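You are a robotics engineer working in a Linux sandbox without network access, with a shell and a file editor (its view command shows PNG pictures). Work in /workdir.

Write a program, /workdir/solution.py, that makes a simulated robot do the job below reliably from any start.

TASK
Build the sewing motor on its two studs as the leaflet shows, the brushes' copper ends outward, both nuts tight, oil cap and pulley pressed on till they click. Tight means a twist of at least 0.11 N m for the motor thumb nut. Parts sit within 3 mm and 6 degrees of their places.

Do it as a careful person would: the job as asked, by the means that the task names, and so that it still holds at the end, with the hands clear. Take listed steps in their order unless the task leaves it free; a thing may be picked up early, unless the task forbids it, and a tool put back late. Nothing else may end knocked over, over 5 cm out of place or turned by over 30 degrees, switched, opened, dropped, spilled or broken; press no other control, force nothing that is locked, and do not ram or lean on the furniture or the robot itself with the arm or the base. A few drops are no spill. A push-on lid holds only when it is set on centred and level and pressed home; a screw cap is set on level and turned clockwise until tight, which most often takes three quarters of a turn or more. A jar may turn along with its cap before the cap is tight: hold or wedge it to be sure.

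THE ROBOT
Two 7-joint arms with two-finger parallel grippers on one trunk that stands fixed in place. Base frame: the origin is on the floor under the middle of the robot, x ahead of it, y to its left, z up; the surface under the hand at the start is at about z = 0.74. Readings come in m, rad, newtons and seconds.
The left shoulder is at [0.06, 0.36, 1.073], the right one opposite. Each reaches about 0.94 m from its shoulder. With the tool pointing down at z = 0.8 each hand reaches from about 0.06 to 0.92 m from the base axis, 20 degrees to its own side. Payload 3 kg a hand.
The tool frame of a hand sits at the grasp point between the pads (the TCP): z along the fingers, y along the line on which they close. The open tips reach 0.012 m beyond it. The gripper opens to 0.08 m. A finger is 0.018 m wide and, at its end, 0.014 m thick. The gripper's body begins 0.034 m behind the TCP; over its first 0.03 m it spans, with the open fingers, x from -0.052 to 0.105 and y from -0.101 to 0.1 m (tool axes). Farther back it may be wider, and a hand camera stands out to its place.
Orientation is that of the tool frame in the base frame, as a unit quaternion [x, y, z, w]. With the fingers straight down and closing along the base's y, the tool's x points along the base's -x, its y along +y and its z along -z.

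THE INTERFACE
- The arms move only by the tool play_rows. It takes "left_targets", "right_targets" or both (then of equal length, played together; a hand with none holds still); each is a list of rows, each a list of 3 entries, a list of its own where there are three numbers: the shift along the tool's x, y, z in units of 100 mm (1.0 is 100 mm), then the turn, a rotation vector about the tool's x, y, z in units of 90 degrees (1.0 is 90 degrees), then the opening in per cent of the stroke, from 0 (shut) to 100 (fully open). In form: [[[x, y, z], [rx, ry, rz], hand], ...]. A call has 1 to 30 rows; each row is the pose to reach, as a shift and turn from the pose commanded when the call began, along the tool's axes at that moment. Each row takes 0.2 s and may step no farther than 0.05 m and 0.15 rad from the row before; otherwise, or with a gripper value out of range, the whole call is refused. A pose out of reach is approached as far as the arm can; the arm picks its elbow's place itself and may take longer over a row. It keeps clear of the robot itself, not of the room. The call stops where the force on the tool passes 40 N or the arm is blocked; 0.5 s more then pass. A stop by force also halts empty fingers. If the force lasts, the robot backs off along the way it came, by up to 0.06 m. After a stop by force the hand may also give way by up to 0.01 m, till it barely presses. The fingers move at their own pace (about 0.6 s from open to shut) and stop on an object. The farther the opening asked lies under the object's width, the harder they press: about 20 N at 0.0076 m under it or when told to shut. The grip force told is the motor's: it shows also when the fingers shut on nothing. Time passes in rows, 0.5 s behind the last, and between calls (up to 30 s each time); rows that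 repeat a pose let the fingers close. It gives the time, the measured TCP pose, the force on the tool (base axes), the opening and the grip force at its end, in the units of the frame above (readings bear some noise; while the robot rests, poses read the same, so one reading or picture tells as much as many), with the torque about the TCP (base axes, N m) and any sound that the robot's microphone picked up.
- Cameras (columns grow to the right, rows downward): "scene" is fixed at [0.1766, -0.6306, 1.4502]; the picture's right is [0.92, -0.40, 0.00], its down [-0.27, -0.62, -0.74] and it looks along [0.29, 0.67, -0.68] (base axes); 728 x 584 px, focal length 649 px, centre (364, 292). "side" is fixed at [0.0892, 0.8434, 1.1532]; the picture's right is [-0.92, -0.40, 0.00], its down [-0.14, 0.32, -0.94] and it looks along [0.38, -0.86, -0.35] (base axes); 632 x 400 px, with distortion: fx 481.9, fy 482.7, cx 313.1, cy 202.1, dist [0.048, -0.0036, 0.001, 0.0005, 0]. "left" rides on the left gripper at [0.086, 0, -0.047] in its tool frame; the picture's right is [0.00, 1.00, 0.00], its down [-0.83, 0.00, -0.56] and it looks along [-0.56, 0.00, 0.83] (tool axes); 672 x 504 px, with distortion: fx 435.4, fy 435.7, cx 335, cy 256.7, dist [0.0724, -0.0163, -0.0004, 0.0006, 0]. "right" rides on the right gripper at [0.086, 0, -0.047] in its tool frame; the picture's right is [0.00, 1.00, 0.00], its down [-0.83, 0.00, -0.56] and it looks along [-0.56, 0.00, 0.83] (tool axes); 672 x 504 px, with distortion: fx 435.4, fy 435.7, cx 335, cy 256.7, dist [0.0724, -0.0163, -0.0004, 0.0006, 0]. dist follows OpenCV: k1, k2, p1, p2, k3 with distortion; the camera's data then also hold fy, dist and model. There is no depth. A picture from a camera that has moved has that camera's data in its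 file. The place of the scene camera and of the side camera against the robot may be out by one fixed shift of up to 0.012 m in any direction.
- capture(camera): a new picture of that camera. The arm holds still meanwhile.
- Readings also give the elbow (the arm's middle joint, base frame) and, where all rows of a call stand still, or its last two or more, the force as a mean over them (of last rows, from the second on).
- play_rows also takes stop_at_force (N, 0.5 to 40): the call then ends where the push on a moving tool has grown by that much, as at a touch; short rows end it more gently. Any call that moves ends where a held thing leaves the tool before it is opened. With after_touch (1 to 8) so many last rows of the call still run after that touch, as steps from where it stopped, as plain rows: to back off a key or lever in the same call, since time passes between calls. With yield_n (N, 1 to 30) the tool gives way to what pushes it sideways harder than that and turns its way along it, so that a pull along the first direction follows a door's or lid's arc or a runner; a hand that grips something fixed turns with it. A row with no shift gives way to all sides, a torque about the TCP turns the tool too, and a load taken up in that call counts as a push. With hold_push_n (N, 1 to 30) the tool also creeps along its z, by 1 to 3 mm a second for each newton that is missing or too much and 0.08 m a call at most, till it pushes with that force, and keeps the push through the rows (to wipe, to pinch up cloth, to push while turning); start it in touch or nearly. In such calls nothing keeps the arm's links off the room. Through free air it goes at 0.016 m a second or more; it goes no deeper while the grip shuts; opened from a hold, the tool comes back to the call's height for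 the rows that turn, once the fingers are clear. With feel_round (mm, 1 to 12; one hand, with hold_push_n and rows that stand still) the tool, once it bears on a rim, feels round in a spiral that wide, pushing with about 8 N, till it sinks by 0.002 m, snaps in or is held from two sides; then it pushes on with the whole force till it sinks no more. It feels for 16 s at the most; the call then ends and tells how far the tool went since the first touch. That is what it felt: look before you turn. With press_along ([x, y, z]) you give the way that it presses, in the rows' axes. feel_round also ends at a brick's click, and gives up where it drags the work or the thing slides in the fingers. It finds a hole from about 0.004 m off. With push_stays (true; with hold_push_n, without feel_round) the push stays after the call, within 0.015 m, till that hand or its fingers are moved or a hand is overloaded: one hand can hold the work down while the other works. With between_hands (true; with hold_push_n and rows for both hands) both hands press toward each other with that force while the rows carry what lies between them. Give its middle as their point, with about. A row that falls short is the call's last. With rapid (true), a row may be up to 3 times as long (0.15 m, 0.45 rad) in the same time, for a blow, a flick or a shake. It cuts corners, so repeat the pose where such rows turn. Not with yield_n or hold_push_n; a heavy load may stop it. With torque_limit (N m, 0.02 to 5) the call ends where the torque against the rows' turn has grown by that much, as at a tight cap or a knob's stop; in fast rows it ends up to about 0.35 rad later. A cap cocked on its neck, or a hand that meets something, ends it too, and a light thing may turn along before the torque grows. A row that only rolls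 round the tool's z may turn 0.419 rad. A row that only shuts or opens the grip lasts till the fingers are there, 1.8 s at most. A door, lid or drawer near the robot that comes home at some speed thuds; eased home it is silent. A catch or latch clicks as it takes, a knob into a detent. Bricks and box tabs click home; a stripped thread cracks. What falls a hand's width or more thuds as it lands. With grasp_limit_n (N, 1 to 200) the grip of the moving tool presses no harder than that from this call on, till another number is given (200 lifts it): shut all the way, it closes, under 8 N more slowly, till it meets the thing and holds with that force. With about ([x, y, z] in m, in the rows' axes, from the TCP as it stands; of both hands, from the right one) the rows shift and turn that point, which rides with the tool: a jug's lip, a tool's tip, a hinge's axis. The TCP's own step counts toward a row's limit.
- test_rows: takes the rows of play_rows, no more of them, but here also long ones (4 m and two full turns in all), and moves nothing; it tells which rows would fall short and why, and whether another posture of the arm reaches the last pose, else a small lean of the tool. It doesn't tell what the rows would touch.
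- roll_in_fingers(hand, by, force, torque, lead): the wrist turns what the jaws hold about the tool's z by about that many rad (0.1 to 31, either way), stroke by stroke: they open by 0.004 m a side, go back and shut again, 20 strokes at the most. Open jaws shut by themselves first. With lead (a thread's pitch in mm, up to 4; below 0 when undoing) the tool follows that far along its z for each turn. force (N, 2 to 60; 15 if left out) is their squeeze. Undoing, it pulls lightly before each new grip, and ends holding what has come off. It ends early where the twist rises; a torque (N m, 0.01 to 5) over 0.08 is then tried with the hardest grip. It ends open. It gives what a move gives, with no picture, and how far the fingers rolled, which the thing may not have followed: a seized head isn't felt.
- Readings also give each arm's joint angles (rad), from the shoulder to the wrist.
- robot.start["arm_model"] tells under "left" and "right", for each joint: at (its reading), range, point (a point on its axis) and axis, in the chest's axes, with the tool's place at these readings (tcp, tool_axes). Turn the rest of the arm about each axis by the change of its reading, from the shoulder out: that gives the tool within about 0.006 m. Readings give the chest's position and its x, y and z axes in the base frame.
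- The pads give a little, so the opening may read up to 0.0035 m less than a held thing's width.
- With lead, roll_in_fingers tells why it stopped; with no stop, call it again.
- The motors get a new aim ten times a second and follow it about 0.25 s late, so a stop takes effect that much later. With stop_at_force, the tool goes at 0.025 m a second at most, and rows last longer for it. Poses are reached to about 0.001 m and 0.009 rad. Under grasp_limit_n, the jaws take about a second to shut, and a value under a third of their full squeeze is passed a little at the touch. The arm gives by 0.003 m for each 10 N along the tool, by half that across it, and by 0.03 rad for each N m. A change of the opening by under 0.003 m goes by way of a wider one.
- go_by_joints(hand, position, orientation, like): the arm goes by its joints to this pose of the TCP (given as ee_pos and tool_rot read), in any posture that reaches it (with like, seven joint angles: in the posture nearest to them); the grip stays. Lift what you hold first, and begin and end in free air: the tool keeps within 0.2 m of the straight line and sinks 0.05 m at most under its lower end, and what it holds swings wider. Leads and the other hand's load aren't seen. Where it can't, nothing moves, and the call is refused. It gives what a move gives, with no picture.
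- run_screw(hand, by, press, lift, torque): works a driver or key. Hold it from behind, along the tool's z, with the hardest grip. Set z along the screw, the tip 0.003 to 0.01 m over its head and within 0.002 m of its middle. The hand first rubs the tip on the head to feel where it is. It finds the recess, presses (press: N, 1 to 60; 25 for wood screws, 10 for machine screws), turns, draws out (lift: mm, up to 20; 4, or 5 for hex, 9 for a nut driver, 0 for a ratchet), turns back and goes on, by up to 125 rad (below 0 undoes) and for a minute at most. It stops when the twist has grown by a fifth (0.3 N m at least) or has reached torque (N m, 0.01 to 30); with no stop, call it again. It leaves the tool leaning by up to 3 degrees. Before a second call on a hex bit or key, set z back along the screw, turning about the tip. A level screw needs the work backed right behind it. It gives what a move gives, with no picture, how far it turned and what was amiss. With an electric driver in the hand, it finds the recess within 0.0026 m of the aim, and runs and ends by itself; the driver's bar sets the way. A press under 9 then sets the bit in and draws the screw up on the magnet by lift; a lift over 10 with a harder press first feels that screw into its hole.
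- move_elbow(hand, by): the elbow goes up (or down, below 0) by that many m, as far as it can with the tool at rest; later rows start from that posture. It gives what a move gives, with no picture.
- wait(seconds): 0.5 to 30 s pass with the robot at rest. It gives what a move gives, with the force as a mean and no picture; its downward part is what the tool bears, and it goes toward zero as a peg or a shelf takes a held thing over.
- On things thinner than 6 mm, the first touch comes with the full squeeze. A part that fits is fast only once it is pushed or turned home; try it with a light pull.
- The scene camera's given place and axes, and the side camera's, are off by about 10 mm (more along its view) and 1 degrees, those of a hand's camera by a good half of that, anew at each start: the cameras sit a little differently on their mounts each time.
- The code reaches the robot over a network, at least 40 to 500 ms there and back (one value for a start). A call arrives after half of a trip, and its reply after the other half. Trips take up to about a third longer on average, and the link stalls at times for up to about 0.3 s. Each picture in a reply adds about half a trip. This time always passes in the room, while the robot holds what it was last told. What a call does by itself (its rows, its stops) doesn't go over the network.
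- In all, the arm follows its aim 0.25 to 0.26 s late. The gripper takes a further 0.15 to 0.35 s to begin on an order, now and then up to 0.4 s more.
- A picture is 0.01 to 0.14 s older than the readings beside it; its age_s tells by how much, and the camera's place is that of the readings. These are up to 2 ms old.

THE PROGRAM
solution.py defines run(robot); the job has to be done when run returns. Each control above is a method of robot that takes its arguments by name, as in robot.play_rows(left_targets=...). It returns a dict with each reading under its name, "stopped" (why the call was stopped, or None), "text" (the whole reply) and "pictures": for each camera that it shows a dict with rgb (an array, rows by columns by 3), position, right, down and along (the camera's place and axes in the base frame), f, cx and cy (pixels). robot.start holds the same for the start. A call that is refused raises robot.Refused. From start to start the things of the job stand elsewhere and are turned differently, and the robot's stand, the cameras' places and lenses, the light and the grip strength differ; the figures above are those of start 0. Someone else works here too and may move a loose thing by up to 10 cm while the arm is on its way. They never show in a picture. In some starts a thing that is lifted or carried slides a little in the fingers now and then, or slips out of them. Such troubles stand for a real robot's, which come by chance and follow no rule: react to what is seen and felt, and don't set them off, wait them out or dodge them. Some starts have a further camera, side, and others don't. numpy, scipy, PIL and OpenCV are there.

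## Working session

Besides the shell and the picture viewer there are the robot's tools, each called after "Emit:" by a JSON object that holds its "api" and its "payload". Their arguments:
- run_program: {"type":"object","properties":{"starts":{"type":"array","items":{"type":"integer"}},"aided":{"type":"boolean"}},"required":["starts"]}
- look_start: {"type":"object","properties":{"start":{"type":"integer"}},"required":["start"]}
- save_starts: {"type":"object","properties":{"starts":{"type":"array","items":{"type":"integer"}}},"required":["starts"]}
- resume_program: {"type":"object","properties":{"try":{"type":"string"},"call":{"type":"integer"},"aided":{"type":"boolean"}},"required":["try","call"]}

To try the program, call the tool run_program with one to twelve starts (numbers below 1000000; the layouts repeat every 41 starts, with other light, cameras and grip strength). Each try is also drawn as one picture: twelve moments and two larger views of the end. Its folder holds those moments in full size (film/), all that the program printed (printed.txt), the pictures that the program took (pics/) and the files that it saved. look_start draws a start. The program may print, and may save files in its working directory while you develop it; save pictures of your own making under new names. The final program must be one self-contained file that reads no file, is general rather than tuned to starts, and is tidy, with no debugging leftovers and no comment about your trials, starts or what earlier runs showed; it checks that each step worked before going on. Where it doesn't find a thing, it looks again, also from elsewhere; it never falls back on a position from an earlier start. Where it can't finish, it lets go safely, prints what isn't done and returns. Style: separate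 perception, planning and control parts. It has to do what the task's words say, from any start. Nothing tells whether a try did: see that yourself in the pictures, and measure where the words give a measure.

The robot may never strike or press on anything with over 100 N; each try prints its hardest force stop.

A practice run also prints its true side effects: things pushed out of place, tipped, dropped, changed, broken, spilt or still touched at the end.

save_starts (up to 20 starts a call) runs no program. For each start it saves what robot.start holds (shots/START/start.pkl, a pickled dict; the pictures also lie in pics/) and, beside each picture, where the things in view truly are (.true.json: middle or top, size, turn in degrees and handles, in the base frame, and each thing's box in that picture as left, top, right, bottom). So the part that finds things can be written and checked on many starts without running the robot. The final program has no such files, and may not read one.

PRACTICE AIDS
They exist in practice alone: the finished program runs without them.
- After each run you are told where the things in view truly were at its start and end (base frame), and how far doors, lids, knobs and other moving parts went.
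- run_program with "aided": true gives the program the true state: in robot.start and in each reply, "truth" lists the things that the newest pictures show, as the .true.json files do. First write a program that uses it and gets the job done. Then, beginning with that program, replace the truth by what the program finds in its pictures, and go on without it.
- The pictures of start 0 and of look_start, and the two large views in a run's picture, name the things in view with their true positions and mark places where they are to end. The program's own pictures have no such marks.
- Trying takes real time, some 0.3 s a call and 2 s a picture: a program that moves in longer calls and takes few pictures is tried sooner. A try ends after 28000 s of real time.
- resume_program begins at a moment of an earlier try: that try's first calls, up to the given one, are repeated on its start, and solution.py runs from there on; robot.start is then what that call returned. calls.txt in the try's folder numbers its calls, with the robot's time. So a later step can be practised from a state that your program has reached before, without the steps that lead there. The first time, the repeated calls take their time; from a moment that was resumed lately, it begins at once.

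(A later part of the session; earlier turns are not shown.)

```bash
cd /workdir; cat src/a_head.py src/b_geom.py src/c_kit.py
```

```text
"""Builds the sewing motor on its two studs, in the order of the leaflet.

Sections: geometry (frames and part shapes), perception (pictures, finding and measuring parts),
planning (reach and clearance), control (arm moves) and the job itself.
Lengths are in metres; the part drawings are in millimetres.
"""
import copy
import functools
import heapq
import itertools

import cv2
import numpy as np
from scipy import ndimage, optimize
from scipy.spatial.transform import Rotation

MM = 0.001
DEG = np.pi / 180
TABLE_Z = 0.740
BOARD_Z = 0.752
X, Y, Z = np.eye(3)


# ======================================================================================
# Geometry: frames
# ======================================================================================

def unit(v):
    v = np.asarray(v, float)
    return v / np.maximum(np.linalg.norm(v, axis=-1, keepdims=True), 1e-12)


def turn(vector):
    return Rotation.from_rotvec(vector).as_matrix()


def turn_vector(R):
    return Rotation.from_matrix(R).as_rotvec()


def frame(p=(0, 0, 0), R=None):
    T = np.eye(4)
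    T[:3, 3] = p
    if R is not None:
        T[:3, :3] = R
    return T


def upright(p, yaw=0.0):
    return frame(p, turn(Z * yaw))


def inverse(T):
    return frame(-T[:3, :3].T @ T[:3, 3], T[:3, :3].T)


def apply(T, points):
    return np.asarray(points) @ T[:3, :3].T + T[:3, 3]


def shifted(T, by):
    return frame(T[:3, 3] + by, T[:3, :3])


def nudged(T, step):
    """T after a shift step[:3] and a turn step[3:] about its own origin, both in the outer axes."""
    return frame(T[:3, 3] + step[:3], turn(step[3:]) @ T[:3, :3])


def gap_between(A, B):
    """Distance and angle between two frames."""
    return (np.linalg.norm(A[:3, 3] - B[:3, 3]), np.linalg.norm(turn_vector(A[:3, :3].T @ B[:3, :3])))


def yaw_of(T):
    return np.arctan2(T[1, 0], T[0, 0])


def tilt_of(T):
    return np.arccos(np.clip(T[2, 2], -1, 1))


def wrap(angle, period=2 * np.pi):
    return (angle + period / 2) % period - period / 2


def swing(a, b):
    """The smallest turn that takes direction a to direction b."""
    a, b = unit(a), unit(b)
    axis = np.cross(a, b)
    if np.linalg.norm(axis) < 1e-9 and a @ b < 0:
        return turn(np.pi * unit(np.cross(a, X if abs(a[0]) < 0.9 else Y)))
    return turn(unit(axis) * np.arctan2(np.linalg.norm(axis), a @ b))


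def in_polygon(polygon, x, y):
    inside = np.zeros(np.shape(x), bool)
    for (x0, y0), (x1, y1) in zip(polygon, np.roll(polygon, -1, axis=0)):
        if y0 != y1:
            inside ^= ((y0 > y) != (y1 > y)) & (x < x0 + (y - y0) * (x1 - x0) / (y1 - y0))
    return inside


# ======================================================================================
# Geometry: solids, drawn in millimetres
# ======================================================================================

def line_edge(a, b, pitch=1.5):
    """Points along a straight edge, each with its direction (n x 6)."""
    a, b = np.array(a, float), np.array(b, float)
    n = max(2, int(np.linalg.norm(b - a) / pitch))
    return np.c_[a + np.outer((np.arange(n) + 0.5) / n, b - a), np.tile(unit(b - a), (n, 1))]


def ring_edge(radius, z, at=(0, 0), pitch=1.5):
    n = max(20, int(2 * np.pi * radius / pitch))
    a = (np.arange(n) + 0.5) * 2 * np.pi / n
    return np.c_[at[0] + radius * np.cos(a), at[1] + radius * np.sin(a), np.full(n, z), -np.sin(a), np.cos(a), 0 * a]


def limb_edges(a, b, at, eye):
    """The two outlines, seen from eye, of the cone between the profile points a and b (radius, z)."""
    (r0, z0), (r1, z1) = a, b
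    if abs(z1 - z0) < 2:
        return []
    d = eye[:2] - at
    cosine = (r0 + (r1 - r0) * (eye[2] - z0) / (z1 - z0)) / max(np.linalg.norm(d), 1e-9)
    if abs(cosine) >= 1:
        return []
    angles = np.arctan2(d[1], d[0]) + np.arccos(cosine) * np.array([1, -1])
    return [line_edge([at[0] + r0 * np.cos(t), at[1] + r0 * np.sin(t), z0],
                      [at[0] + r1 * np.cos(t), at[1] + r1 * np.sin(t), z1]) for t in angles]


class Lathe:
    """A closed profile of (radius, z) points turned about a vertical axis; a third entry marks a smooth corner."""

    plain = False

    def __init__(self, profile, at=(0, 0)):
        self.profile = np.array([p[:2] for p in profile], float)
        self.at = np.array(at, float)
        self.rings = [ring_edge(p[0], p[1], at) for p in profile if len(p) == 2 and p[0] > 0]

    def edges(self, eye):
        out = list(self.rings)
        for a, b in zip(self.profile, self.profile[1:]):
            if b[1] > a[1] and max(a[0], b[0]) > 0:
                out += limb_edges(a, b, self.at, eye)
        return out

    def inside(self, P):
        return in_polygon(self.profile, np.hypot(P[:, 0] - self.at[0], P[:, 1] - self.at[1]), P[:, 2])


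class Block:
    """A box, with its corners cut off by a round wall if radius is given, and with bores (x, y, radius, depth).

    A plain one only fills space and shows no edges.
    """

    def __init__(self, x, y, z, radius=None, bores=(), plain=False):
        self.x, self.y, self.z, self.radius, self.bores, self.plain = x, y, z, radius, bores, plain
        edges = []
        for h in z:
            edges += [line_edge([x[0], v, h], [x[1], v, h]) for v in y]
            edges += [line_edge([u, y[0], h], [u, y[1], h]) for u in x]
        corners = list(itertools.product(x, y))
        if radius:
            edges += [ring_edge(radius, h) for h in z]
            corners += [(s * np.sqrt(radius ** 2 - v * v), v) for v in y for s in (1, -1) if abs(v) < radius]
            corners += [(u, s * np.sqrt(radius ** 2 - u * u)) for u in x for s in (1, -1) if abs(u) < radius]
        edges += [line_edge([u, v, z[0]], [u, v, z[1]]) for u, v in corners]
        for u, v, r, depth in bores:
            edges += [ring_edge(r, z[1], (u, v)), ring_edge(r, z[1] - depth, (u, v))]
        self.fixed = self.within_outline(np.vstack(edges))

    def within_outline(self, E):
        return E[self.in_outline(E, 0.01)]

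    def in_outline(self, P, margin=0.0):
        ok = np.ones(len(P), bool)
        for k, (low, high) in enumerate((self.x, self.y, self.z)):
            ok &= (P[:, k] > low - margin) & (P[:, k] < high + margin)
        if self.radius:
            ok &= np.hypot(P[:, 0], P[:, 1]) < self.radius + margin
        return ok

    def edges(self, eye):
        limbs = limb_edges((self.radius, self.z[0]), (self.radius, self.z[1]), np.zeros(2), eye) if self.radius else []
        return [self.fixed] + [self.within_outline(E) for E in limbs]

    def inside(self, P):
        ok = self.in_outline(P)
        for u, v, r, depth in self.bores:
            ok &= (np.hypot(P[:, 0] - u, P[:, 1] - v) > r) | (P[:, 2] < self.z[1] - depth)
        return ok


class Prism:
    """A closed profile of (y, z) points drawn out from -half to half along x."""

    plain = False

    def __init__(self, profile, half):
        self.profile, self.half = np.array(profile, float), half
        self.fixed = [line_edge([-half, *a], [half, *a]) for a in profile]
        self.fixed += [line_edge([x, *a], [x, *b]) for a, b in zip(profile, profile[1:] + profile[:1]) for x in (half, -half)]

    def edges(self, eye):
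        return self.fixed

    def inside(self, P):
        return (np.abs(P[:, 0]) < self.half) & in_polygon(self.profile, P[:, 1], P[:, 2])


class Shape:
    """A part: solids in its own frame. It tells which of its edges a camera sees."""

    SIGHT_STEPS = np.r_[0.4, 0.8, np.cumsum(np.linspace(0.6, 3.5, 64)) + 0.8]

    def __init__(self, *solids):
        self.solids = solids
        self.points = np.vstack([E[:, :3] for s in solids for E in s.edges(np.array([0, 0, 1e6]))]) * MM
        self.low, self.high = self.points.min(0), self.points.max(0)
        self.middle = (self.low + self.high) / 2
        self.radius = np.linalg.norm(self.points - self.middle, axis=1).max()
        self.volume = np.prod(self.high - self.low)
        self._sketches = {}

    def skin(self):
        """Points spread over the surface, some 3 mm apart."""
        axes = [np.arange(low + 0.3 * MM, high, 3 * MM) for low, high in zip(self.low, self.high)]
        grid = np.stack(np.meshgrid(*axes, indexing="ij"), -1)
        solid = self.inside(grid.reshape(-1, 3)).reshape(grid.shape[:3])
        return np.vstack([self.points[::2], grid[solid & ~ndimage.binary_erosion(solid)]])

    def core(self):
        """Some points that lie well within the outline, from whichever side it is seen."""
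        points = self.middle + 0.85 * (self.skin - self.middle)
        return points[np.linspace(0, len(points) - 1, 80).astype(int)]

    def inside(self, points):
        near = np.flatnonzero(np.all((points > self.low) & (points < self.high), axis=1))
        out = np.zeros(len(points), bool)
        P = points[near] / MM
        for solid in self.solids:
            out[near] |= solid.inside(P)
        return out

    def hides(self, points, eye):
        """For each point, whether this shape stands between it and the eye (own frame)."""
        ways = unit(eye - points)
        skip = np.maximum(0, np.sum((self.middle - points) * ways, axis=1) - self.radius)
        steps = skip[:, None] + self.SIGHT_STEPS[self.SIGHT_STEPS * MM < 2 * self.radius] * MM
        probes = points[:, None] + steps[..., None] * ways[:, None]
        return self.inside(probes.reshape(-1, 3)).reshape(steps.shape).any(axis=1)

    def seen_edges(self, eye):
        E = np.vstack([E for solid in self.solids if not solid.plain for E in solid.edges(eye / MM)])
        E[:, :3] *= MM
        return E[~self.hides(E[:, :3], eye)]

    def sketch(self, eye):
        """Some of the edges seen from about where eye is; cheap enough to try many poses."""
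        way = np.round(6 * unit(eye - self.middle))
        key = tuple(way)
        if key not in self._sketches:
            edges = self.seen_edges(self.middle + 0.3 * unit(way + 0.01))
            self._sketches[key] = edges[np.linspace(0, len(edges) - 1, min(len(edges), 140)).astype(int)]
        return self._sketches[key]


# ======================================================================================
# The hand, the bench and the parts
# ======================================================================================

FULL_OPENING, FINGER_TIP = 0.08, 0.012
BOARD_HALF = np.array([0.153, 0.399])
BOARD_GREEN = np.array([88, 120, 95])
LEAFLET_HALF, LEAFLET_LEAN, LEAFLET_TOP = 0.2125, 22 * DEG, 1.02
BIN_FRONT, BIN_TOP = 0.05, 0.83
TABLE_FRONT = -0.2
STUD = 26.5
STUD_TOP = BOARD_Z + 0.146
LOWEST_BETWEEN_STUDS = BOARD_Z + 0.0585
STROKE = 100 * DEG
STAND_DEPTH = 12 * MM

# Each colour is a line between two tints (log red / green, log blue / green), from shade to shine.
PALETTE = {"board": [(-0.33, -0.24), (-0.26, -0.18)], "table": [(0.17, -0.25), (0.27, -0.36)],
           "dark": [(0.02, 0.02), (-0.12, -0.08)], "steel": [(0.02, 0.02), (-0.14, -0.1)],
           "cream": [(0, -0.03), (0.05, -0.16)], "brass": [(0.02, -0.3), (0.5, -1.15)],
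           "resin": [(0.15, -0.03), (0.6, -0.28)], "copper": [(0.36, -0.36), (0.65, -0.85)],
           "red": [(0.55, -0.05), (1, -0.1)], "blue": [(-0.14, 0.22), (-0.35, 0.55)]}


def hand_boxes(opening, load=None):
    """The hand and its load (points) as boxes in the tool frame (n x 2 x 3); the first three are a finger, and y counts both ways."""
    if load is not None:
        return np.vstack([hand_boxes(opening), [[load.min(0) * [1, 0, 1], [load[:, 0].max(), np.abs(load[:, 1]).max(), load[:, 2].max()]]]])
    h = opening / 2 / MM
    return MM * np.array([[(-9.5, h, -5), (9.5, h + 14.5, 12.2)],
                          [(-10.5, h, -14), (10.5, h + 20.5, -5)],
                          [(-12, h, -34), (12, h + 26, -14)],
                          [(-23, 0, -90), (23, 104, -32)],
                          [(-55, 0, -85), (-23, 19, -42)],
                          [(78, 0, -95), (108, 17, -50)],
                          [(60, 0, -95), (114, 17, -60)],
                          [(23, 0, -105), (60, 9, -74)],
                          [(-39, 0, -110), (39, 39, -86)],
                          [(-52, 0, -200), (52, 52, -104)]])


def box_corners(boxes):
    picks = np.array(list(itertools.product((0, 1), repeat=3)))
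    corners = np.where(picks, boxes[:, None, 1], boxes[:, None, 0]).reshape(-1, 3)
    return np.vstack([corners, corners * [1, -1, 1]])


def housing(z, x=(-35, 35), bores=(), inset=0.0):
    """A slice of the motor's outline: a disc with two flats."""
    return Block(x, (inset - 26.9, 26.9 - inset), z, 33.9 - inset, bores)


def cheeks(z, gap, hole=None):
    return [housing(z, sorted((s * gap, s * 35)), [(s * STUD, 0, hole, z[1] - z[0])] if hole else []) for s in (1, -1)]


def bores(middle, depth):
    return [(0, 0, middle, depth), (STUD, 0, 3.15, depth), (-STUD, 0, 3.15, depth)]


def tube(outer, inner, height):
    return Lathe([(inner, 0), (outer, 0), (outer, height), (inner, height)])


def brush_holder(s):
    return ([Block(sorted((t * 3.8, t * 5.8)), sorted((s * 9.8, s * 27)), (2.7, 6.7)) for t in (1, -1)]
            + [Block((-3.8, 3.8), sorted((s * 25.3, s * 27)), (2.7, 6.7)),
               Block((-3.8, 3.8), sorted((s * 9.8, s * 11.2)), (2.7, 5.2))])


def coil(s):
    return [Block(sorted((t * 8, t * 14)), sorted((s * 16, s * 22)), (41.5, 47.5), plain=True) for t in (1, -1)] + [
        Block((-8, 8), sorted((s * 19.5, s * 24.5)), (41.5, 47.5), plain=True)]


UP, DOWN = np.eye(3), turn(Y * np.pi)
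ON_X, ON_X_TOO, ON_Y = turn(Y * np.pi / 2), turn(Y * -np.pi / 2), turn(X * -np.pi / 2)


class Kind:
    """A sort of part: its shape and colours, the ways it may lie, and the turn after which it looks the same."""

    def __init__(self, name, solids, colours, rests=(UP,), period=0.0):
        self.name, self.shape, self.colours, self.rests, self.period = name, Shape(*solids), colours, rests, period


BASE = Kind("motor base", [Block((-54.3, 54.3), (-44.3, 44.3), (0.3, 21.6)), housing((21.6, 31.6), bores=[(0, 0, 8.5, 6.1)]),
                           *cheeks((31.6, 41.8), 19.2),
                           *[Lathe([(0, 41.8), (2.4, 41.8), (2.4, 144.8, 0), (1.6, 146), (0, 146)], (x, 0))
                             for x in (STUD, -STUD)]], ["dark", "steel"], period=np.pi)
BUSH = Kind("bearing bush", [Lathe([(3.4, 0), (7.95, 0, 0), (7.95, 0.5), (7.95, 12.9), (7, 14), (4.85, 14), (3.9, 11.8)])],
            ["brass"], (UP, DOWN, ON_X))
WICK = Kind("oil wick", [tube(14, 8.5, 6.8)], ["cream"])
PLATE = Kind("brush plate", [housing((0, 2.7), bores=[(0, 0, 9.4, 2.7)]), *cheeks((2.7, 15.9), 19.1, 3),
                             *brush_holder(1), *brush_holder(-1)], ["resin", "brass"], (UP, DOWN), np.pi)
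BRUSH = Kind("carbon brush", [Block((-2.9, 2.9), (5.2, 7.9), (0, 11.8)),
                              Prism([(5.2, 0), (5.2, 11.8), (-7.8, 11.8), (-7.8, 3.3), (-5.3, 3.3), (-5.3, 0)], 2.9)],
             ["dark", "copper"], (UP, ON_X, ON_X_TOO, DOWN), 2 * np.pi)
COPPER_END = MM * np.array([(x, 6.55, z) for x in (-1.5, 0, 1.5) for z in (-0.1, 11.9)]
                           + [(x, 6.55, z) for x in (-3, 3) for z in (4, 6, 8, 10)])
FIELD = Kind("field stack", [housing((0, 41.5), bores=bores(18.3, 41.5)), *coil(1), *coil(-1)], ["dark", "copper"],
             (UP, ON_Y), np.pi)
ARMATURE = Kind("armature", [Lathe([(0, 0), (1.9, 0), (3.1, 1.5, 0), (3.1, 12), (5.2, 12), (7.8, 18.9), (7.8, 30), (15.4, 34, 0),
                                    (16.9, 38), (16.9, 67), (13.3, 73.2, 0), (5.4, 75), (5.4, 78), (3.1, 78), (3.1, 120.5, 0),
                                    (1.9, 122), (0, 122)])], ["dark", "steel", "copper"], (ON_X,))
FAN = Kind("fan", [Lathe([(3.4, 0), (19.8, 0, 0), (19.8, 0.9), (6.45, 0.9, 0), (6.45, 8.5), (3.4, 8.5)])], ["cream"], (UP, DOWN))
WASHER = Kind("thrust washer", [tube(7.95, 3.4, 3.5)], ["red"])
SHIELD = Kind("upper shield", [housing((19.2, 24.6), bores=bores(8.7, 5.4), inset=0.3), *cheeks((0, 19.2), 20.8)], ["dark"],
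              (UP, DOWN), np.pi)
CAP = Kind("oil cap", [Lathe([(15.4, 0), (16.9, 0), (16.9, 7.5), (16, 10), (4, 10), (4, 8.5), (15.4, 8.5)])], ["steel"], (UP, DOWN))
SLEEVE = Kind("stud sleeve", [tube(5.85, 2.85, 9.9)], ["blue"], (UP, ON_X))
NUT = Kind("thumb nut", [Lathe([(2.75, 0), (5.35, 0), (5.35, 4.9), (8.9, 4.9), (8.9, 12.8), (7.9, 13.9), (2.75, 13.9)])],
           ["brass"], (UP, DOWN, ON_X))
PULLEY = Kind("pulley", [Lathe([(0, 11, 0), (3.2, 11, 0), (3.2, 1.2), (4.3, 0), (10.95, 0), (10.95, 2), (6.85, 5), (6.85, 7.1, 0),
                                (10.95, 10), (10.95, 14.2), (9.5, 15.8), (0, 15.8)])], ["steel"], (UP, DOWN, ON_X))
STAND = Kind("armature stand", [Lathe([(3.8, 0), (20, 0), (20, 14), (3.8, 14)])], ["table"])

# What sits on the board's own pegs: where, and how high its underside is (board frame, mm).
PEGS = [(FAN, (-15, -125, 6)), (WASHER, (-15, -195, 9)), (WICK, (-95, 186, 6)), (WICK, (-95, -186, 6)),
        (SLEEVE, (-95, -250, 4)), (SLEEVE, (-95, -310, 4)), (STAND, (40, 255, 0))]
LOOSE = [FIELD, PLATE, SHIELD, ARMATURE, CAP, PULLEY, NUT, NUT, BUSH, BUSH, BRUSH, BRUSH]


def look_alikes(kind):
    return next((group for group in ([BUSH, NUT], [CAP, PULLEY]) if kind in group), [kind])


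class Part:
    """One thing of a kind, with its pose in the base frame."""

    def __init__(self, kind, pose, on_peg=False):
        self.kind, self.shape, self.pose, self.on_peg = kind, kind.shape, pose, on_peg
        self.merit = 0.0

    @property
    def middle(self):
        return apply(self.pose, self.shape.middle)

    @property
    def top(self):
        return apply(self.pose, self.shape.points)[:, 2].max()

    @property
    def footprint(self):
        """How far it reaches from its middle, seen from above."""
        return np.linalg.norm((apply(self.pose, self.shape.points) - self.middle)[:, :2], axis=1).max()


class Step:
    """One part of the leaflet, with heights in millimetres over the board.

    seat is where its underside belongs, and entry how high that is when it begins to slip over or into something.
    The fingertips hold it tips over its underside, and lead ahead of the tool's middle, which keeps the hand off the studs.
    """

    def __init__(self, name, kind, seat, entry, tips, yaw=0, lead=0, width=0):
        self.name, self.kind, self.seat, self.entry = name, kind, upright(np.array(seat) * MM, yaw * DEG), BOARD_Z + entry * MM
        self.tips, self.lead, self.width = tips * MM, lead * MM, width * MM
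        self.over_shaft = entry > 148


STEPS = [Step("lower bush", BUSH, (0, 0, 25), 31.6, 9.5, lead=0.7),
         Step("lower wick", WICK, (0, 0, 31.6), 39, 2.3, lead=0.7),
         Step("brush plate", PLATE, (0, 0, 42), 146, 1.2, lead=0.7),
         Step("first brush", BRUSH, (0, 17, 44.8), 48.7, 5.5, lead=0.7),
         Step("second brush", BRUSH, (0, -17, 44.8), 48.7, 5.5, yaw=180, lead=0.7),
         Step("field stack", FIELD, (0, 0, 58), 146, 22, lead=0.7),
         Step("armature", ARMATURE, (0, 0, 27), 100, 99, width=6.2),
         Step("fan", FAN, (0, 0, 104.8), 149, 0.5),
         Step("thrust washer", WASHER, (0, 0, 113.6), 149, 0.3),
         Step("upper shield", SHIELD, (0, 0, 100), 146, 13),
         Step("upper bush", BUSH, (0, 0, 118.5), 149, 8),
         Step("upper wick", WICK, (0, 0, 125), 132.5, 1.2),
         Step("oil cap", CAP, (0, 0, 125), 149, 2.5),
         Step("first sleeve", SLEEVE, (STUD, 0, 125), 146, 3),
         Step("second sleeve", SLEEVE, (-STUD, 0, 125), 146, 3),
         Step("first nut", NUT, (STUD, 0, 135), 146, 5),
         Step("second nut", NUT, (-STUD, 0, 135), 146, 5),
         Step("pulley", PULLEY, (0, 0, 137), 149, 6)]


class Motor:
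    """The base and what has been fitted on it."""

    def __init__(self, base):
        self.base, self.parts = base, [base]

    def last(self, kind):
        return [part for part in self.parts if part.kind is kind][-1]

    def seat(self, step):
        return self.base.pose @ step.seat

    def way_in(self, step):
        """The seat, moved to where the part stands that guides this one in."""
        seat = self.seat(step)
        if step.kind is BRUSH:
            return self.last(PLATE).pose @ frame(Z * (BOARD_Z - self.last(PLATE).pose[2, 3])) @ step.seat
        if step.kind is WICK:
            seat[:2, 3] = self.last(BUSH).middle[:2]
        if step.over_shaft:
            seat[:2, 3] = apply(self.last(ARMATURE).pose, Z * ARMATURE.shape.high[2])[:2]
        return seat

    def move_to(self, pose):
        change = pose @ inverse(self.base.pose)
        for part in self.parts:
            part.pose = change @ part.pose
```

```bash
cd /workdir; cat src/d_view.py src/e1_calib.py
```

```text
# ======================================================================================
# Perception: pictures and edge fitting
# ======================================================================================

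CAMERA_PITCH = np.arctan2(0.5618, 0.8273)
CAMERA_MOUNT = frame([0.086, 0, -0.047], turn(Y * -CAMERA_PITCH) @ turn(Z * np.pi / 2))


def tint_gap(tints, colours):
    """How far each tint lies from the nearest of the named colours."""
    gaps = []
    for a, b in np.array([PALETTE[name] for name in colours], float):
        share = np.clip((tints[:, :2] - a) @ (b - a) / np.sum((b - a) ** 2), 0, 1)
        gaps.append(np.linalg.norm(tints[:, :2] - a - np.outer(share, b - a), axis=1))
    return np.min(gaps, axis=0)


class Camera:
    """A hand camera: where it sits in the tool frame, and the gains that take out its colour cast."""

    def __init__(self, side):
        self.side = side
        self.mount = CAMERA_MOUNT
        self.balance = np.ones(3)


class View:
    """One picture from a hand camera, with its lens and the tool pose it was taken from."""

    SECTORS = 8
    SLOPE_STEPS = 512
    RIM = 80

    def __init__(self, picture, camera, tcp, opening):
        self.rgb = np.asarray(picture["rgb"])
        self.camera, self.opening = camera, opening
        axes = Rotation.from_matrix(np.array([picture["right"], picture["down"], picture["along"]], float).T)
        self.read_tool = frame(tcp, axes.as_matrix() @ CAMERA_MOUNT[:3, :3].T)
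        self.tool = self.read_tool
        self.focal = np.array([picture["f"], picture.get("fy", picture["f"])])
        self.centre = np.array([picture["cx"], picture["cy"]])
        self.dist = np.array(picture.get("dist", np.zeros(5)), float)
        self.mask_fingers()

    def mask_fingers(self):
        """Marks as usable all of the picture but its rim and the fingers."""
        self.usable = np.zeros(self.rgb.shape[:2], np.uint8)
        self.usable[4:-3, 3:-3] = 1
        for corners in box_corners(hand_boxes(self.opening)[:3]).reshape(-1, 8, 3):
            hull = cv2.convexHull(self.project(corners, self.camera.mount).astype(np.int32))
            cv2.fillConvexPoly(self.usable, hull, 0)

    @property
    def pose(self):
        """The camera's frame: x right, y down, z along."""
        return self.tool @ self.camera.mount

    @property
    def eye(self):
        return self.pose[:3, 3]

    def project(self, points, pose=None):
        P = apply(inverse(self.pose if pose is None else pose), points)
        x, y = np.moveaxis(np.clip(P[..., :2] / np.maximum(P[..., 2:], 1e-3), -1.5, 1.5), -1, 0)
        k1, k2, p1, p2, k3 = self.dist
        r2 = x * x + y * y
        gain = 1 + r2 * (k1 + r2 * (k2 + r2 * k3))
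        return np.stack([x * gain + 2 * p1 * x * y + p2 * (r2 + 2 * x * x),
                         y * gain + 2 * p2 * x * y + p1 * (r2 + 2 * y * y)], -1) * self.focal + self.centre

    def on_plane(self, pixels, z):
        K = np.array([[self.focal[0], 0, self.centre[0]], [0, self.focal[1], self.centre[1]], [0, 0, 1]])
        flat = cv2.undistortPoints(np.array(pixels, float).reshape(-1, 1, 2), K, self.dist).reshape(-1, 2)
        rays = np.c_[flat, np.ones(len(flat))] @ self.pose[:3, :3].T
        return self.eye + rays * ((z - self.eye[2]) / np.minimum(rays[:, 2:], -1e-3))

    def scale_at(self, point):
        """Pixels per metre."""
        return self.focal[0] / max((point - self.eye) @ self.pose[:3, 2], 0.02)

    @staticmethod
    def sample(image, pixels):
        pixels = np.asarray(pixels, np.float32)
        flat = pixels.reshape(-1, 2)
        padded = np.zeros((max(1, -(-len(flat) // 256)) * 256, 2), np.float32)
        padded[:len(flat)] = flat
        out = cv2.remap(image, padded.reshape(-1, 256, 2), None, cv2.INTER_LINEAR)
        return out.reshape((-1,) + image.shape[2:])[:len(flat)].reshape(pixels.shape[:-1] + image.shape[2:])

    def shows(self, pixels):
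        return self.sample(self.usable, pixels) > 0

    def tints(self, pixels):
        """The colours at these pixels as log(red / green), log(blue / green) and log(green)."""
        r, g, b = np.log(self.sample(self.rgb, pixels) * self.camera.balance + 6).T
        return np.c_[r - g, b - g, g]

    def colour_share(self, points, colours):
        """How many of the points show one of the colours rather than the board, the table or some other."""
        pixels = self.project(points)
        tints = self.tints(pixels[self.shows(pixels)])
        own, ground = tint_gap(tints, colours), tint_gap(tints, ["board", "table"])
        return np.sum((own < 0.17) & (own < ground + 0.02) | (tints[:, 2] > 5.4) & (ground > 0.12)) / max(len(tints), 1)

    def slopes(self):
        """How the colour changes along the rows and down the columns; about SLOPE_STEPS at a plain edge."""
        smooth = cv2.GaussianBlur(self.rgb.astype(np.float32), (0, 0), 0.7)
        scale = 0.045 * (cv2.GaussianBlur(smooth.mean(2), (0, 0), 6) + 45)[..., None]
        return [(cv2.Scharr(smooth, cv2.CV_32F, *d) * (self.SLOPE_STEPS / 32) / scale).astype(np.int16) for d in ((1, 0), (0, 1))]

    def edge_strength(self, pixels, normals):
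        gx, gy = (self.sample(g, pixels) / np.float32(self.SLOPE_STEPS) for g in self.slopes)
        nx, ny = normals[..., :1], normals[..., 1:]
        across = np.sum((gx * nx + gy * ny) ** 2, -1)
        along = np.sum((gy * nx - gx * ny) ** 2, -1)
        return np.sqrt(np.maximum(across - 2 * along, 0) / 3)

    def edge_maps(self):
        """For each direction of an edge's normal: how surely such an edge runs near each pixel (0 to 255), within a rim."""
        gx, gy = (g / np.float32(self.SLOPE_STEPS) for g in self.slopes)
        xx, xy, yy = ((a * b).sum(2) for a, b in ((gx, gx), (gx, gy), (gy, gy)))
        maps = []
        for angle in np.arange(self.SECTORS) * np.pi / self.SECTORS:
            c, s = np.float32(np.cos(angle)), np.float32(np.sin(angle))
            across = c * c * xx + 2 * c * s * xy + s * s * yy
            strength = np.sqrt(np.maximum(3 * across - 2 * (xx + yy), 0) / 3)
            maps.append(cv2.GaussianBlur(np.clip(strength - 0.2, 0, 1), (0, 0), 1.0) * 255)
        return np.pad(np.array(maps, np.uint8), [(0, 0), (self.RIM, self.RIM), (self.RIM, self.RIM)])


class Outline:
    """The edges of a shape that one view should show, and where the picture has them."""

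    def __init__(self, view, edges):
        self.view = view
        self.points, self.ways = edges[:, :3], edges[:, 3:]

    @classmethod
    def of(cls, view, shape, pose, screens=(), most=500):
        """Leaves out what the picture doesn't hold and what the parts in screens hide."""
        edges = shape.seen_edges(apply(inverse(pose), view.eye))
        edges = edges[view.shows(view.project(apply(pose, edges[:, :3])))]
        edges = edges[::1 + len(edges) // most]
        for other in screens:
            to_other = inverse(other.pose)
            edges = edges[~other.shape.hides(apply(to_other @ pose, edges[:, :3]), apply(to_other, view.eye))]
        return cls(view, edges)

    def placed(self, pose):
        pixels, ahead = self.view.project(apply(pose, [self.points, self.points + 1e-4 * self.ways]))
        ways = unit(ahead - pixels)
        return pixels, np.c_[-ways[:, 1], ways[:, 0]]

    def slide(self, pose, reach):
        """The shift within reach pixels that lays the outline best on the picture's edges, and its merit."""
        pixels, normals = self.placed(pose)
        maps, reach = self.view.edge_maps, min(reach, View.RIM - 20)
        sectors = np.round(np.arctan2(normals[:, 1], normals[:, 0]) / np.pi * len(maps)).astype(int) % len(maps)
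        windows = np.lib.stride_tricks.sliding_window_view(maps, (2 * reach + 1,) * 2, axis=(1, 2))
        u, v = np.round(pixels).astype(int).T + View.RIM - reach
        ok = (u >= 0) & (v >= 0) & (u < windows.shape[2]) & (v < windows.shape[1])
        total = windows[sectors[ok], v[ok], u[ok]].sum(0, dtype=np.uint32)
        v, u = np.unravel_index(total.argmax(), total.shape)
        return np.array([u, v]) - reach, total.max() / (255 * max(len(pixels), 1))

    def match(self, pose, reach):
        """For each edge point: its normal, how far along it the picture's edge lies (pixels), and a weight."""
        pixels, normals = self.placed(pose)
        steps = np.arange(-reach - 1, reach + 1.01, 0.5)
        S = self.view.edge_strength(pixels[:, None] + steps[:, None] * normals[:, None], normals[:, None])
        peak = (S[:, 1:-1] >= S[:, :-2]) & (S[:, 1:-1] > S[:, 2:])
        merit = peak * S[:, 1:-1] / (S[:, 1:-1] + 1) * np.exp(-(steps[1:-1] / reach) ** 2)
        rows, k = np.arange(len(S)), merit.argmax(1) + 1
        before, best, after = S[rows, k - 1], S[rows, k], S[rows, k + 1]
        misses = steps[k] + 0.25 * np.clip((before - after) / np.minimum(before - 2 * best + after, -1e-6), -1, 1)
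        return normals, misses, np.clip(best - 0.25, 0, 1) * (merit.max(1) > 0)

    def pulls(self, pose, normals):
        """The edge points in the base frame, and how far each goes along its normal per metre that it shifts."""
        points = apply(pose, self.points)
        pixels = self.view.project(points + 1e-6 * np.vstack([np.eye(3), [0, 0, 0]])[:, None])
        return points, np.sum((pixels[:3] - pixels[3]) * normals, -1).T / 1e-6

    def support(self, pose):
        """For each edge point, how well the picture bears it out (0 to 1)."""
        _, misses, weights = self.match(pose, 2)
        return weights * np.exp(-(misses / 1.2) ** 2)


def leverage(points, pulls, centre, axes=np.eye(3)):
    """How edge points answer to a shift and a turn about centre, both told in axes (n x 6)."""
    return np.c_[pulls @ axes, np.cross(points - centre, pulls) @ axes]


def robust_step(misses, weights, slopes, scale, prior, offset):
    """One Gauss-Newton step that plays down stray edges; prior is each unknown's spread about -offset."""
    step = np.zeros(slopes.shape[1])
    for _ in range(3):
        w = weights / (1 + ((misses - slopes @ step) / scale) ** 2) ** 2
        normal = slopes.T @ (slopes * w[:, None]) + np.diag(1 / prior ** 2)
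        step = np.linalg.solve(normal, slopes.T @ (w * misses) - offset / prior ** 2)
    return step


# ======================================================================================
# Perception: the board, and how the cameras sit
# ======================================================================================

def top_view(view, origin, half, pitch, z):
    """The picture laid out on the level z round origin (rows along its x): colours, and where it is known."""
    x, y = np.meshgrid(*[np.arange(-h, h + pitch / 2, pitch) for h in half], indexing="ij")
    pixels = view.project(apply(frame([*origin[:2, 3], z], origin[:3, :3]), np.stack([x, y, 0 * x], -1)))
    return view.sample(view.rgb, pixels).astype(np.float32), view.shows(pixels)


def is_green(rgb):
    r, g, b = np.moveaxis(np.asarray(rgb, np.float32), -1, 0)
    return (g > 1.12 * r + 2) & (g > 1.08 * b + 2)


def balance_colours(views):
    """Sets each camera's gains so that the board has its own green."""
    for camera in {view.camera for view in views}:
        pixels = np.vstack([view.rgb[::4, ::4].reshape(-1, 3) for view in views if view.camera is camera])
        camera.balance = BOARD_GREEN / np.median(pixels[is_green(pixels)], axis=0)


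def find_strip(views, marks, around, half, z, size, merit_of, yaws):
    """Where a rectangle of that size stands out best in a map of the pixels that marks picks: (merit, pose)."""
    pitch, half = 0.003, np.array(half)
    tops = [top_view(view, around, half, pitch, z) for view in views]
    votes = np.sign(sum(known * (2.0 * marks(rgb) - 1) for rgb, known in tops)).astype(np.float32)
    cells, middle = np.round(np.array(size) / pitch / 2).astype(int) * 2 + 1, (np.array(votes.shape) - 1) / 2
    best = -np.inf, None
    for yaw in yaws:
        warp = cv2.getRotationMatrix2D(tuple(middle[::-1]), -yaw / DEG, 1)
        merit = merit_of(cv2.blur(cv2.warpAffine(votes, warp, votes.shape[::-1]), tuple(cells[::-1]),
                                  borderType=cv2.BORDER_CONSTANT))
        if merit.max() > best[0]:
            offset = (np.array(np.unravel_index(merit.argmax(), merit.shape)) - middle) * pitch
            best = merit.max(), upright([*around[:2, 3], z], yaw_of(around) + yaw) @ frame([*offset, 0])
    return best


def find_board(views):
    """The board's pose, from its green face."""
    merit, pose = find_strip(views, is_green, frame([0.55, 0, 0]), (0.51, 0.9), BOARD_Z, 2 * BOARD_HALF - 0.008,
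                             lambda inside: inside, np.arange(-15, 16) * DEG)
    if merit < 0.45:
        raise Trouble("the board isn't in sight")
    return pose


def find_leaflet(views, board):
    """The middle of the leaflet's foot, where its paper meets the table; None if it isn't clear."""
    def is_paper(rgb):
        return (rgb[..., 0] < 1.4 * rgb[..., 2]) & (rgb[..., 0] > 0.9 * rgb[..., 1]) & (rgb.min(-1) > 45)

    merit, pose = find_strip(views, is_paper, board @ frame(X * (BOARD_HALF[0] + 0.06)), (0.15, 0.48), TABLE_Z,
                             (0.009, 2 * LEAFLET_HALF), lambda paper: paper - np.roll(paper, 3, axis=0),
                             np.arange(-15, 15.1, 0.5) * DEG)
    return pose @ frame(X * -0.0045) if merit > 0.9 else None


def finger_edges(opening):
    """The straight edges that a hand camera sees of its own fingers, in the tool frame."""
    h = opening / 2 / MM
    lines = [((h + 1.5, 9.7), (h + 8.5, 9.7)), ((h + 9.6, -2), (h + 9.6, 8)), ((h + 14.45, -2), (h + 14.45, 8))]
    edges = np.vstack([line_edge((8.8, s * a[0], a[1]), (8.8, s * b[0], b[1]), 0.8) for a, b in lines for s in (1, -1)])
    return edges * [MM, MM, MM, 1, 1, 1]


def calibrate(views, things):
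    """Finds how the cameras sit on the hands and where the upright things stand, from many views of them."""
    cameras = list({view.camera.side: view.camera for view in views}.values())
    prior = np.r_[np.tile([8 * MM] * 3 + [1 * DEG] * 3, len(cameras)), np.tile([0.05, 0.05, 0.3], len(things)),
                  np.full(3 * len(views), 0.1 * MM)]
    first_thing, first_view = 6 * len(cameras), 6 * len(cameras) + 3 * len(things)
    offset = np.zeros(len(prior))

    def equations(k, outline, pose, reach):
        view = outline.view
        if reach > 10:
            normals = outline.placed(pose)[1]
            shift, merit = outline.slide(pose, reach)
            misses, weights = normals @ shift, np.full(len(normals), merit ** 2)
        else:
            normals, misses, weights = outline.match(pose, reach)
        points, pulls = outline.pulls(pose, normals)
        slopes = np.zeros((len(points), len(prior)))
        slopes[:, 6 * cameras.index(view.camera):][:, :6] = -leverage(points, pulls, view.eye, view.tool[:3, :3])
        if k is not None:
            slopes[:, first_thing + 3 * k:][:, :3] = leverage(points, pulls, pose[:3, 3])[:, [0, 1, 5]]
            slopes[:, first_view + 3 * views.index(view):][:, :3] = -pulls
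        return misses, weights, slopes

    for stage, reach in enumerate((40, 12, 5, 3, 3, 2, 2, 2)):
        if stage in (0, 2, 5):
            for view in views:
                view.mask_fingers()
            outlines = [(k, Outline.of(view, thing.shape, thing.pose, [t for t in things if t is not thing]))
                        for view in views for k, thing in enumerate(things)]
        rows = [equations(k, outline, things[k].pose, reach) for k, outline in outlines
                if len(outline.points) > (150 if reach > 10 else 20)]
        if stage > 3:
            rows += [equations(None, Outline(view, finger_edges(view.opening)), view.tool, 2 * reach) for view in views]
        step = robust_step(*map(np.concatenate, zip(*rows)), max(1.0, reach / 2), prior, offset)
        offset += step
        for k, camera in enumerate(cameras):
            camera.mount = nudged(camera.mount, step[6 * k:6 * k + 6])
        for k, thing in enumerate(things):
            x, y, yaw = step[first_thing + 3 * k:][:3]
            thing.pose = nudged(thing.pose, np.array([x, y, 0, 0, 0, yaw]))
        for k, view in enumerate(views):
            view.tool = shifted(view.tool, step[first_view + 3 * k:][:3])
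```

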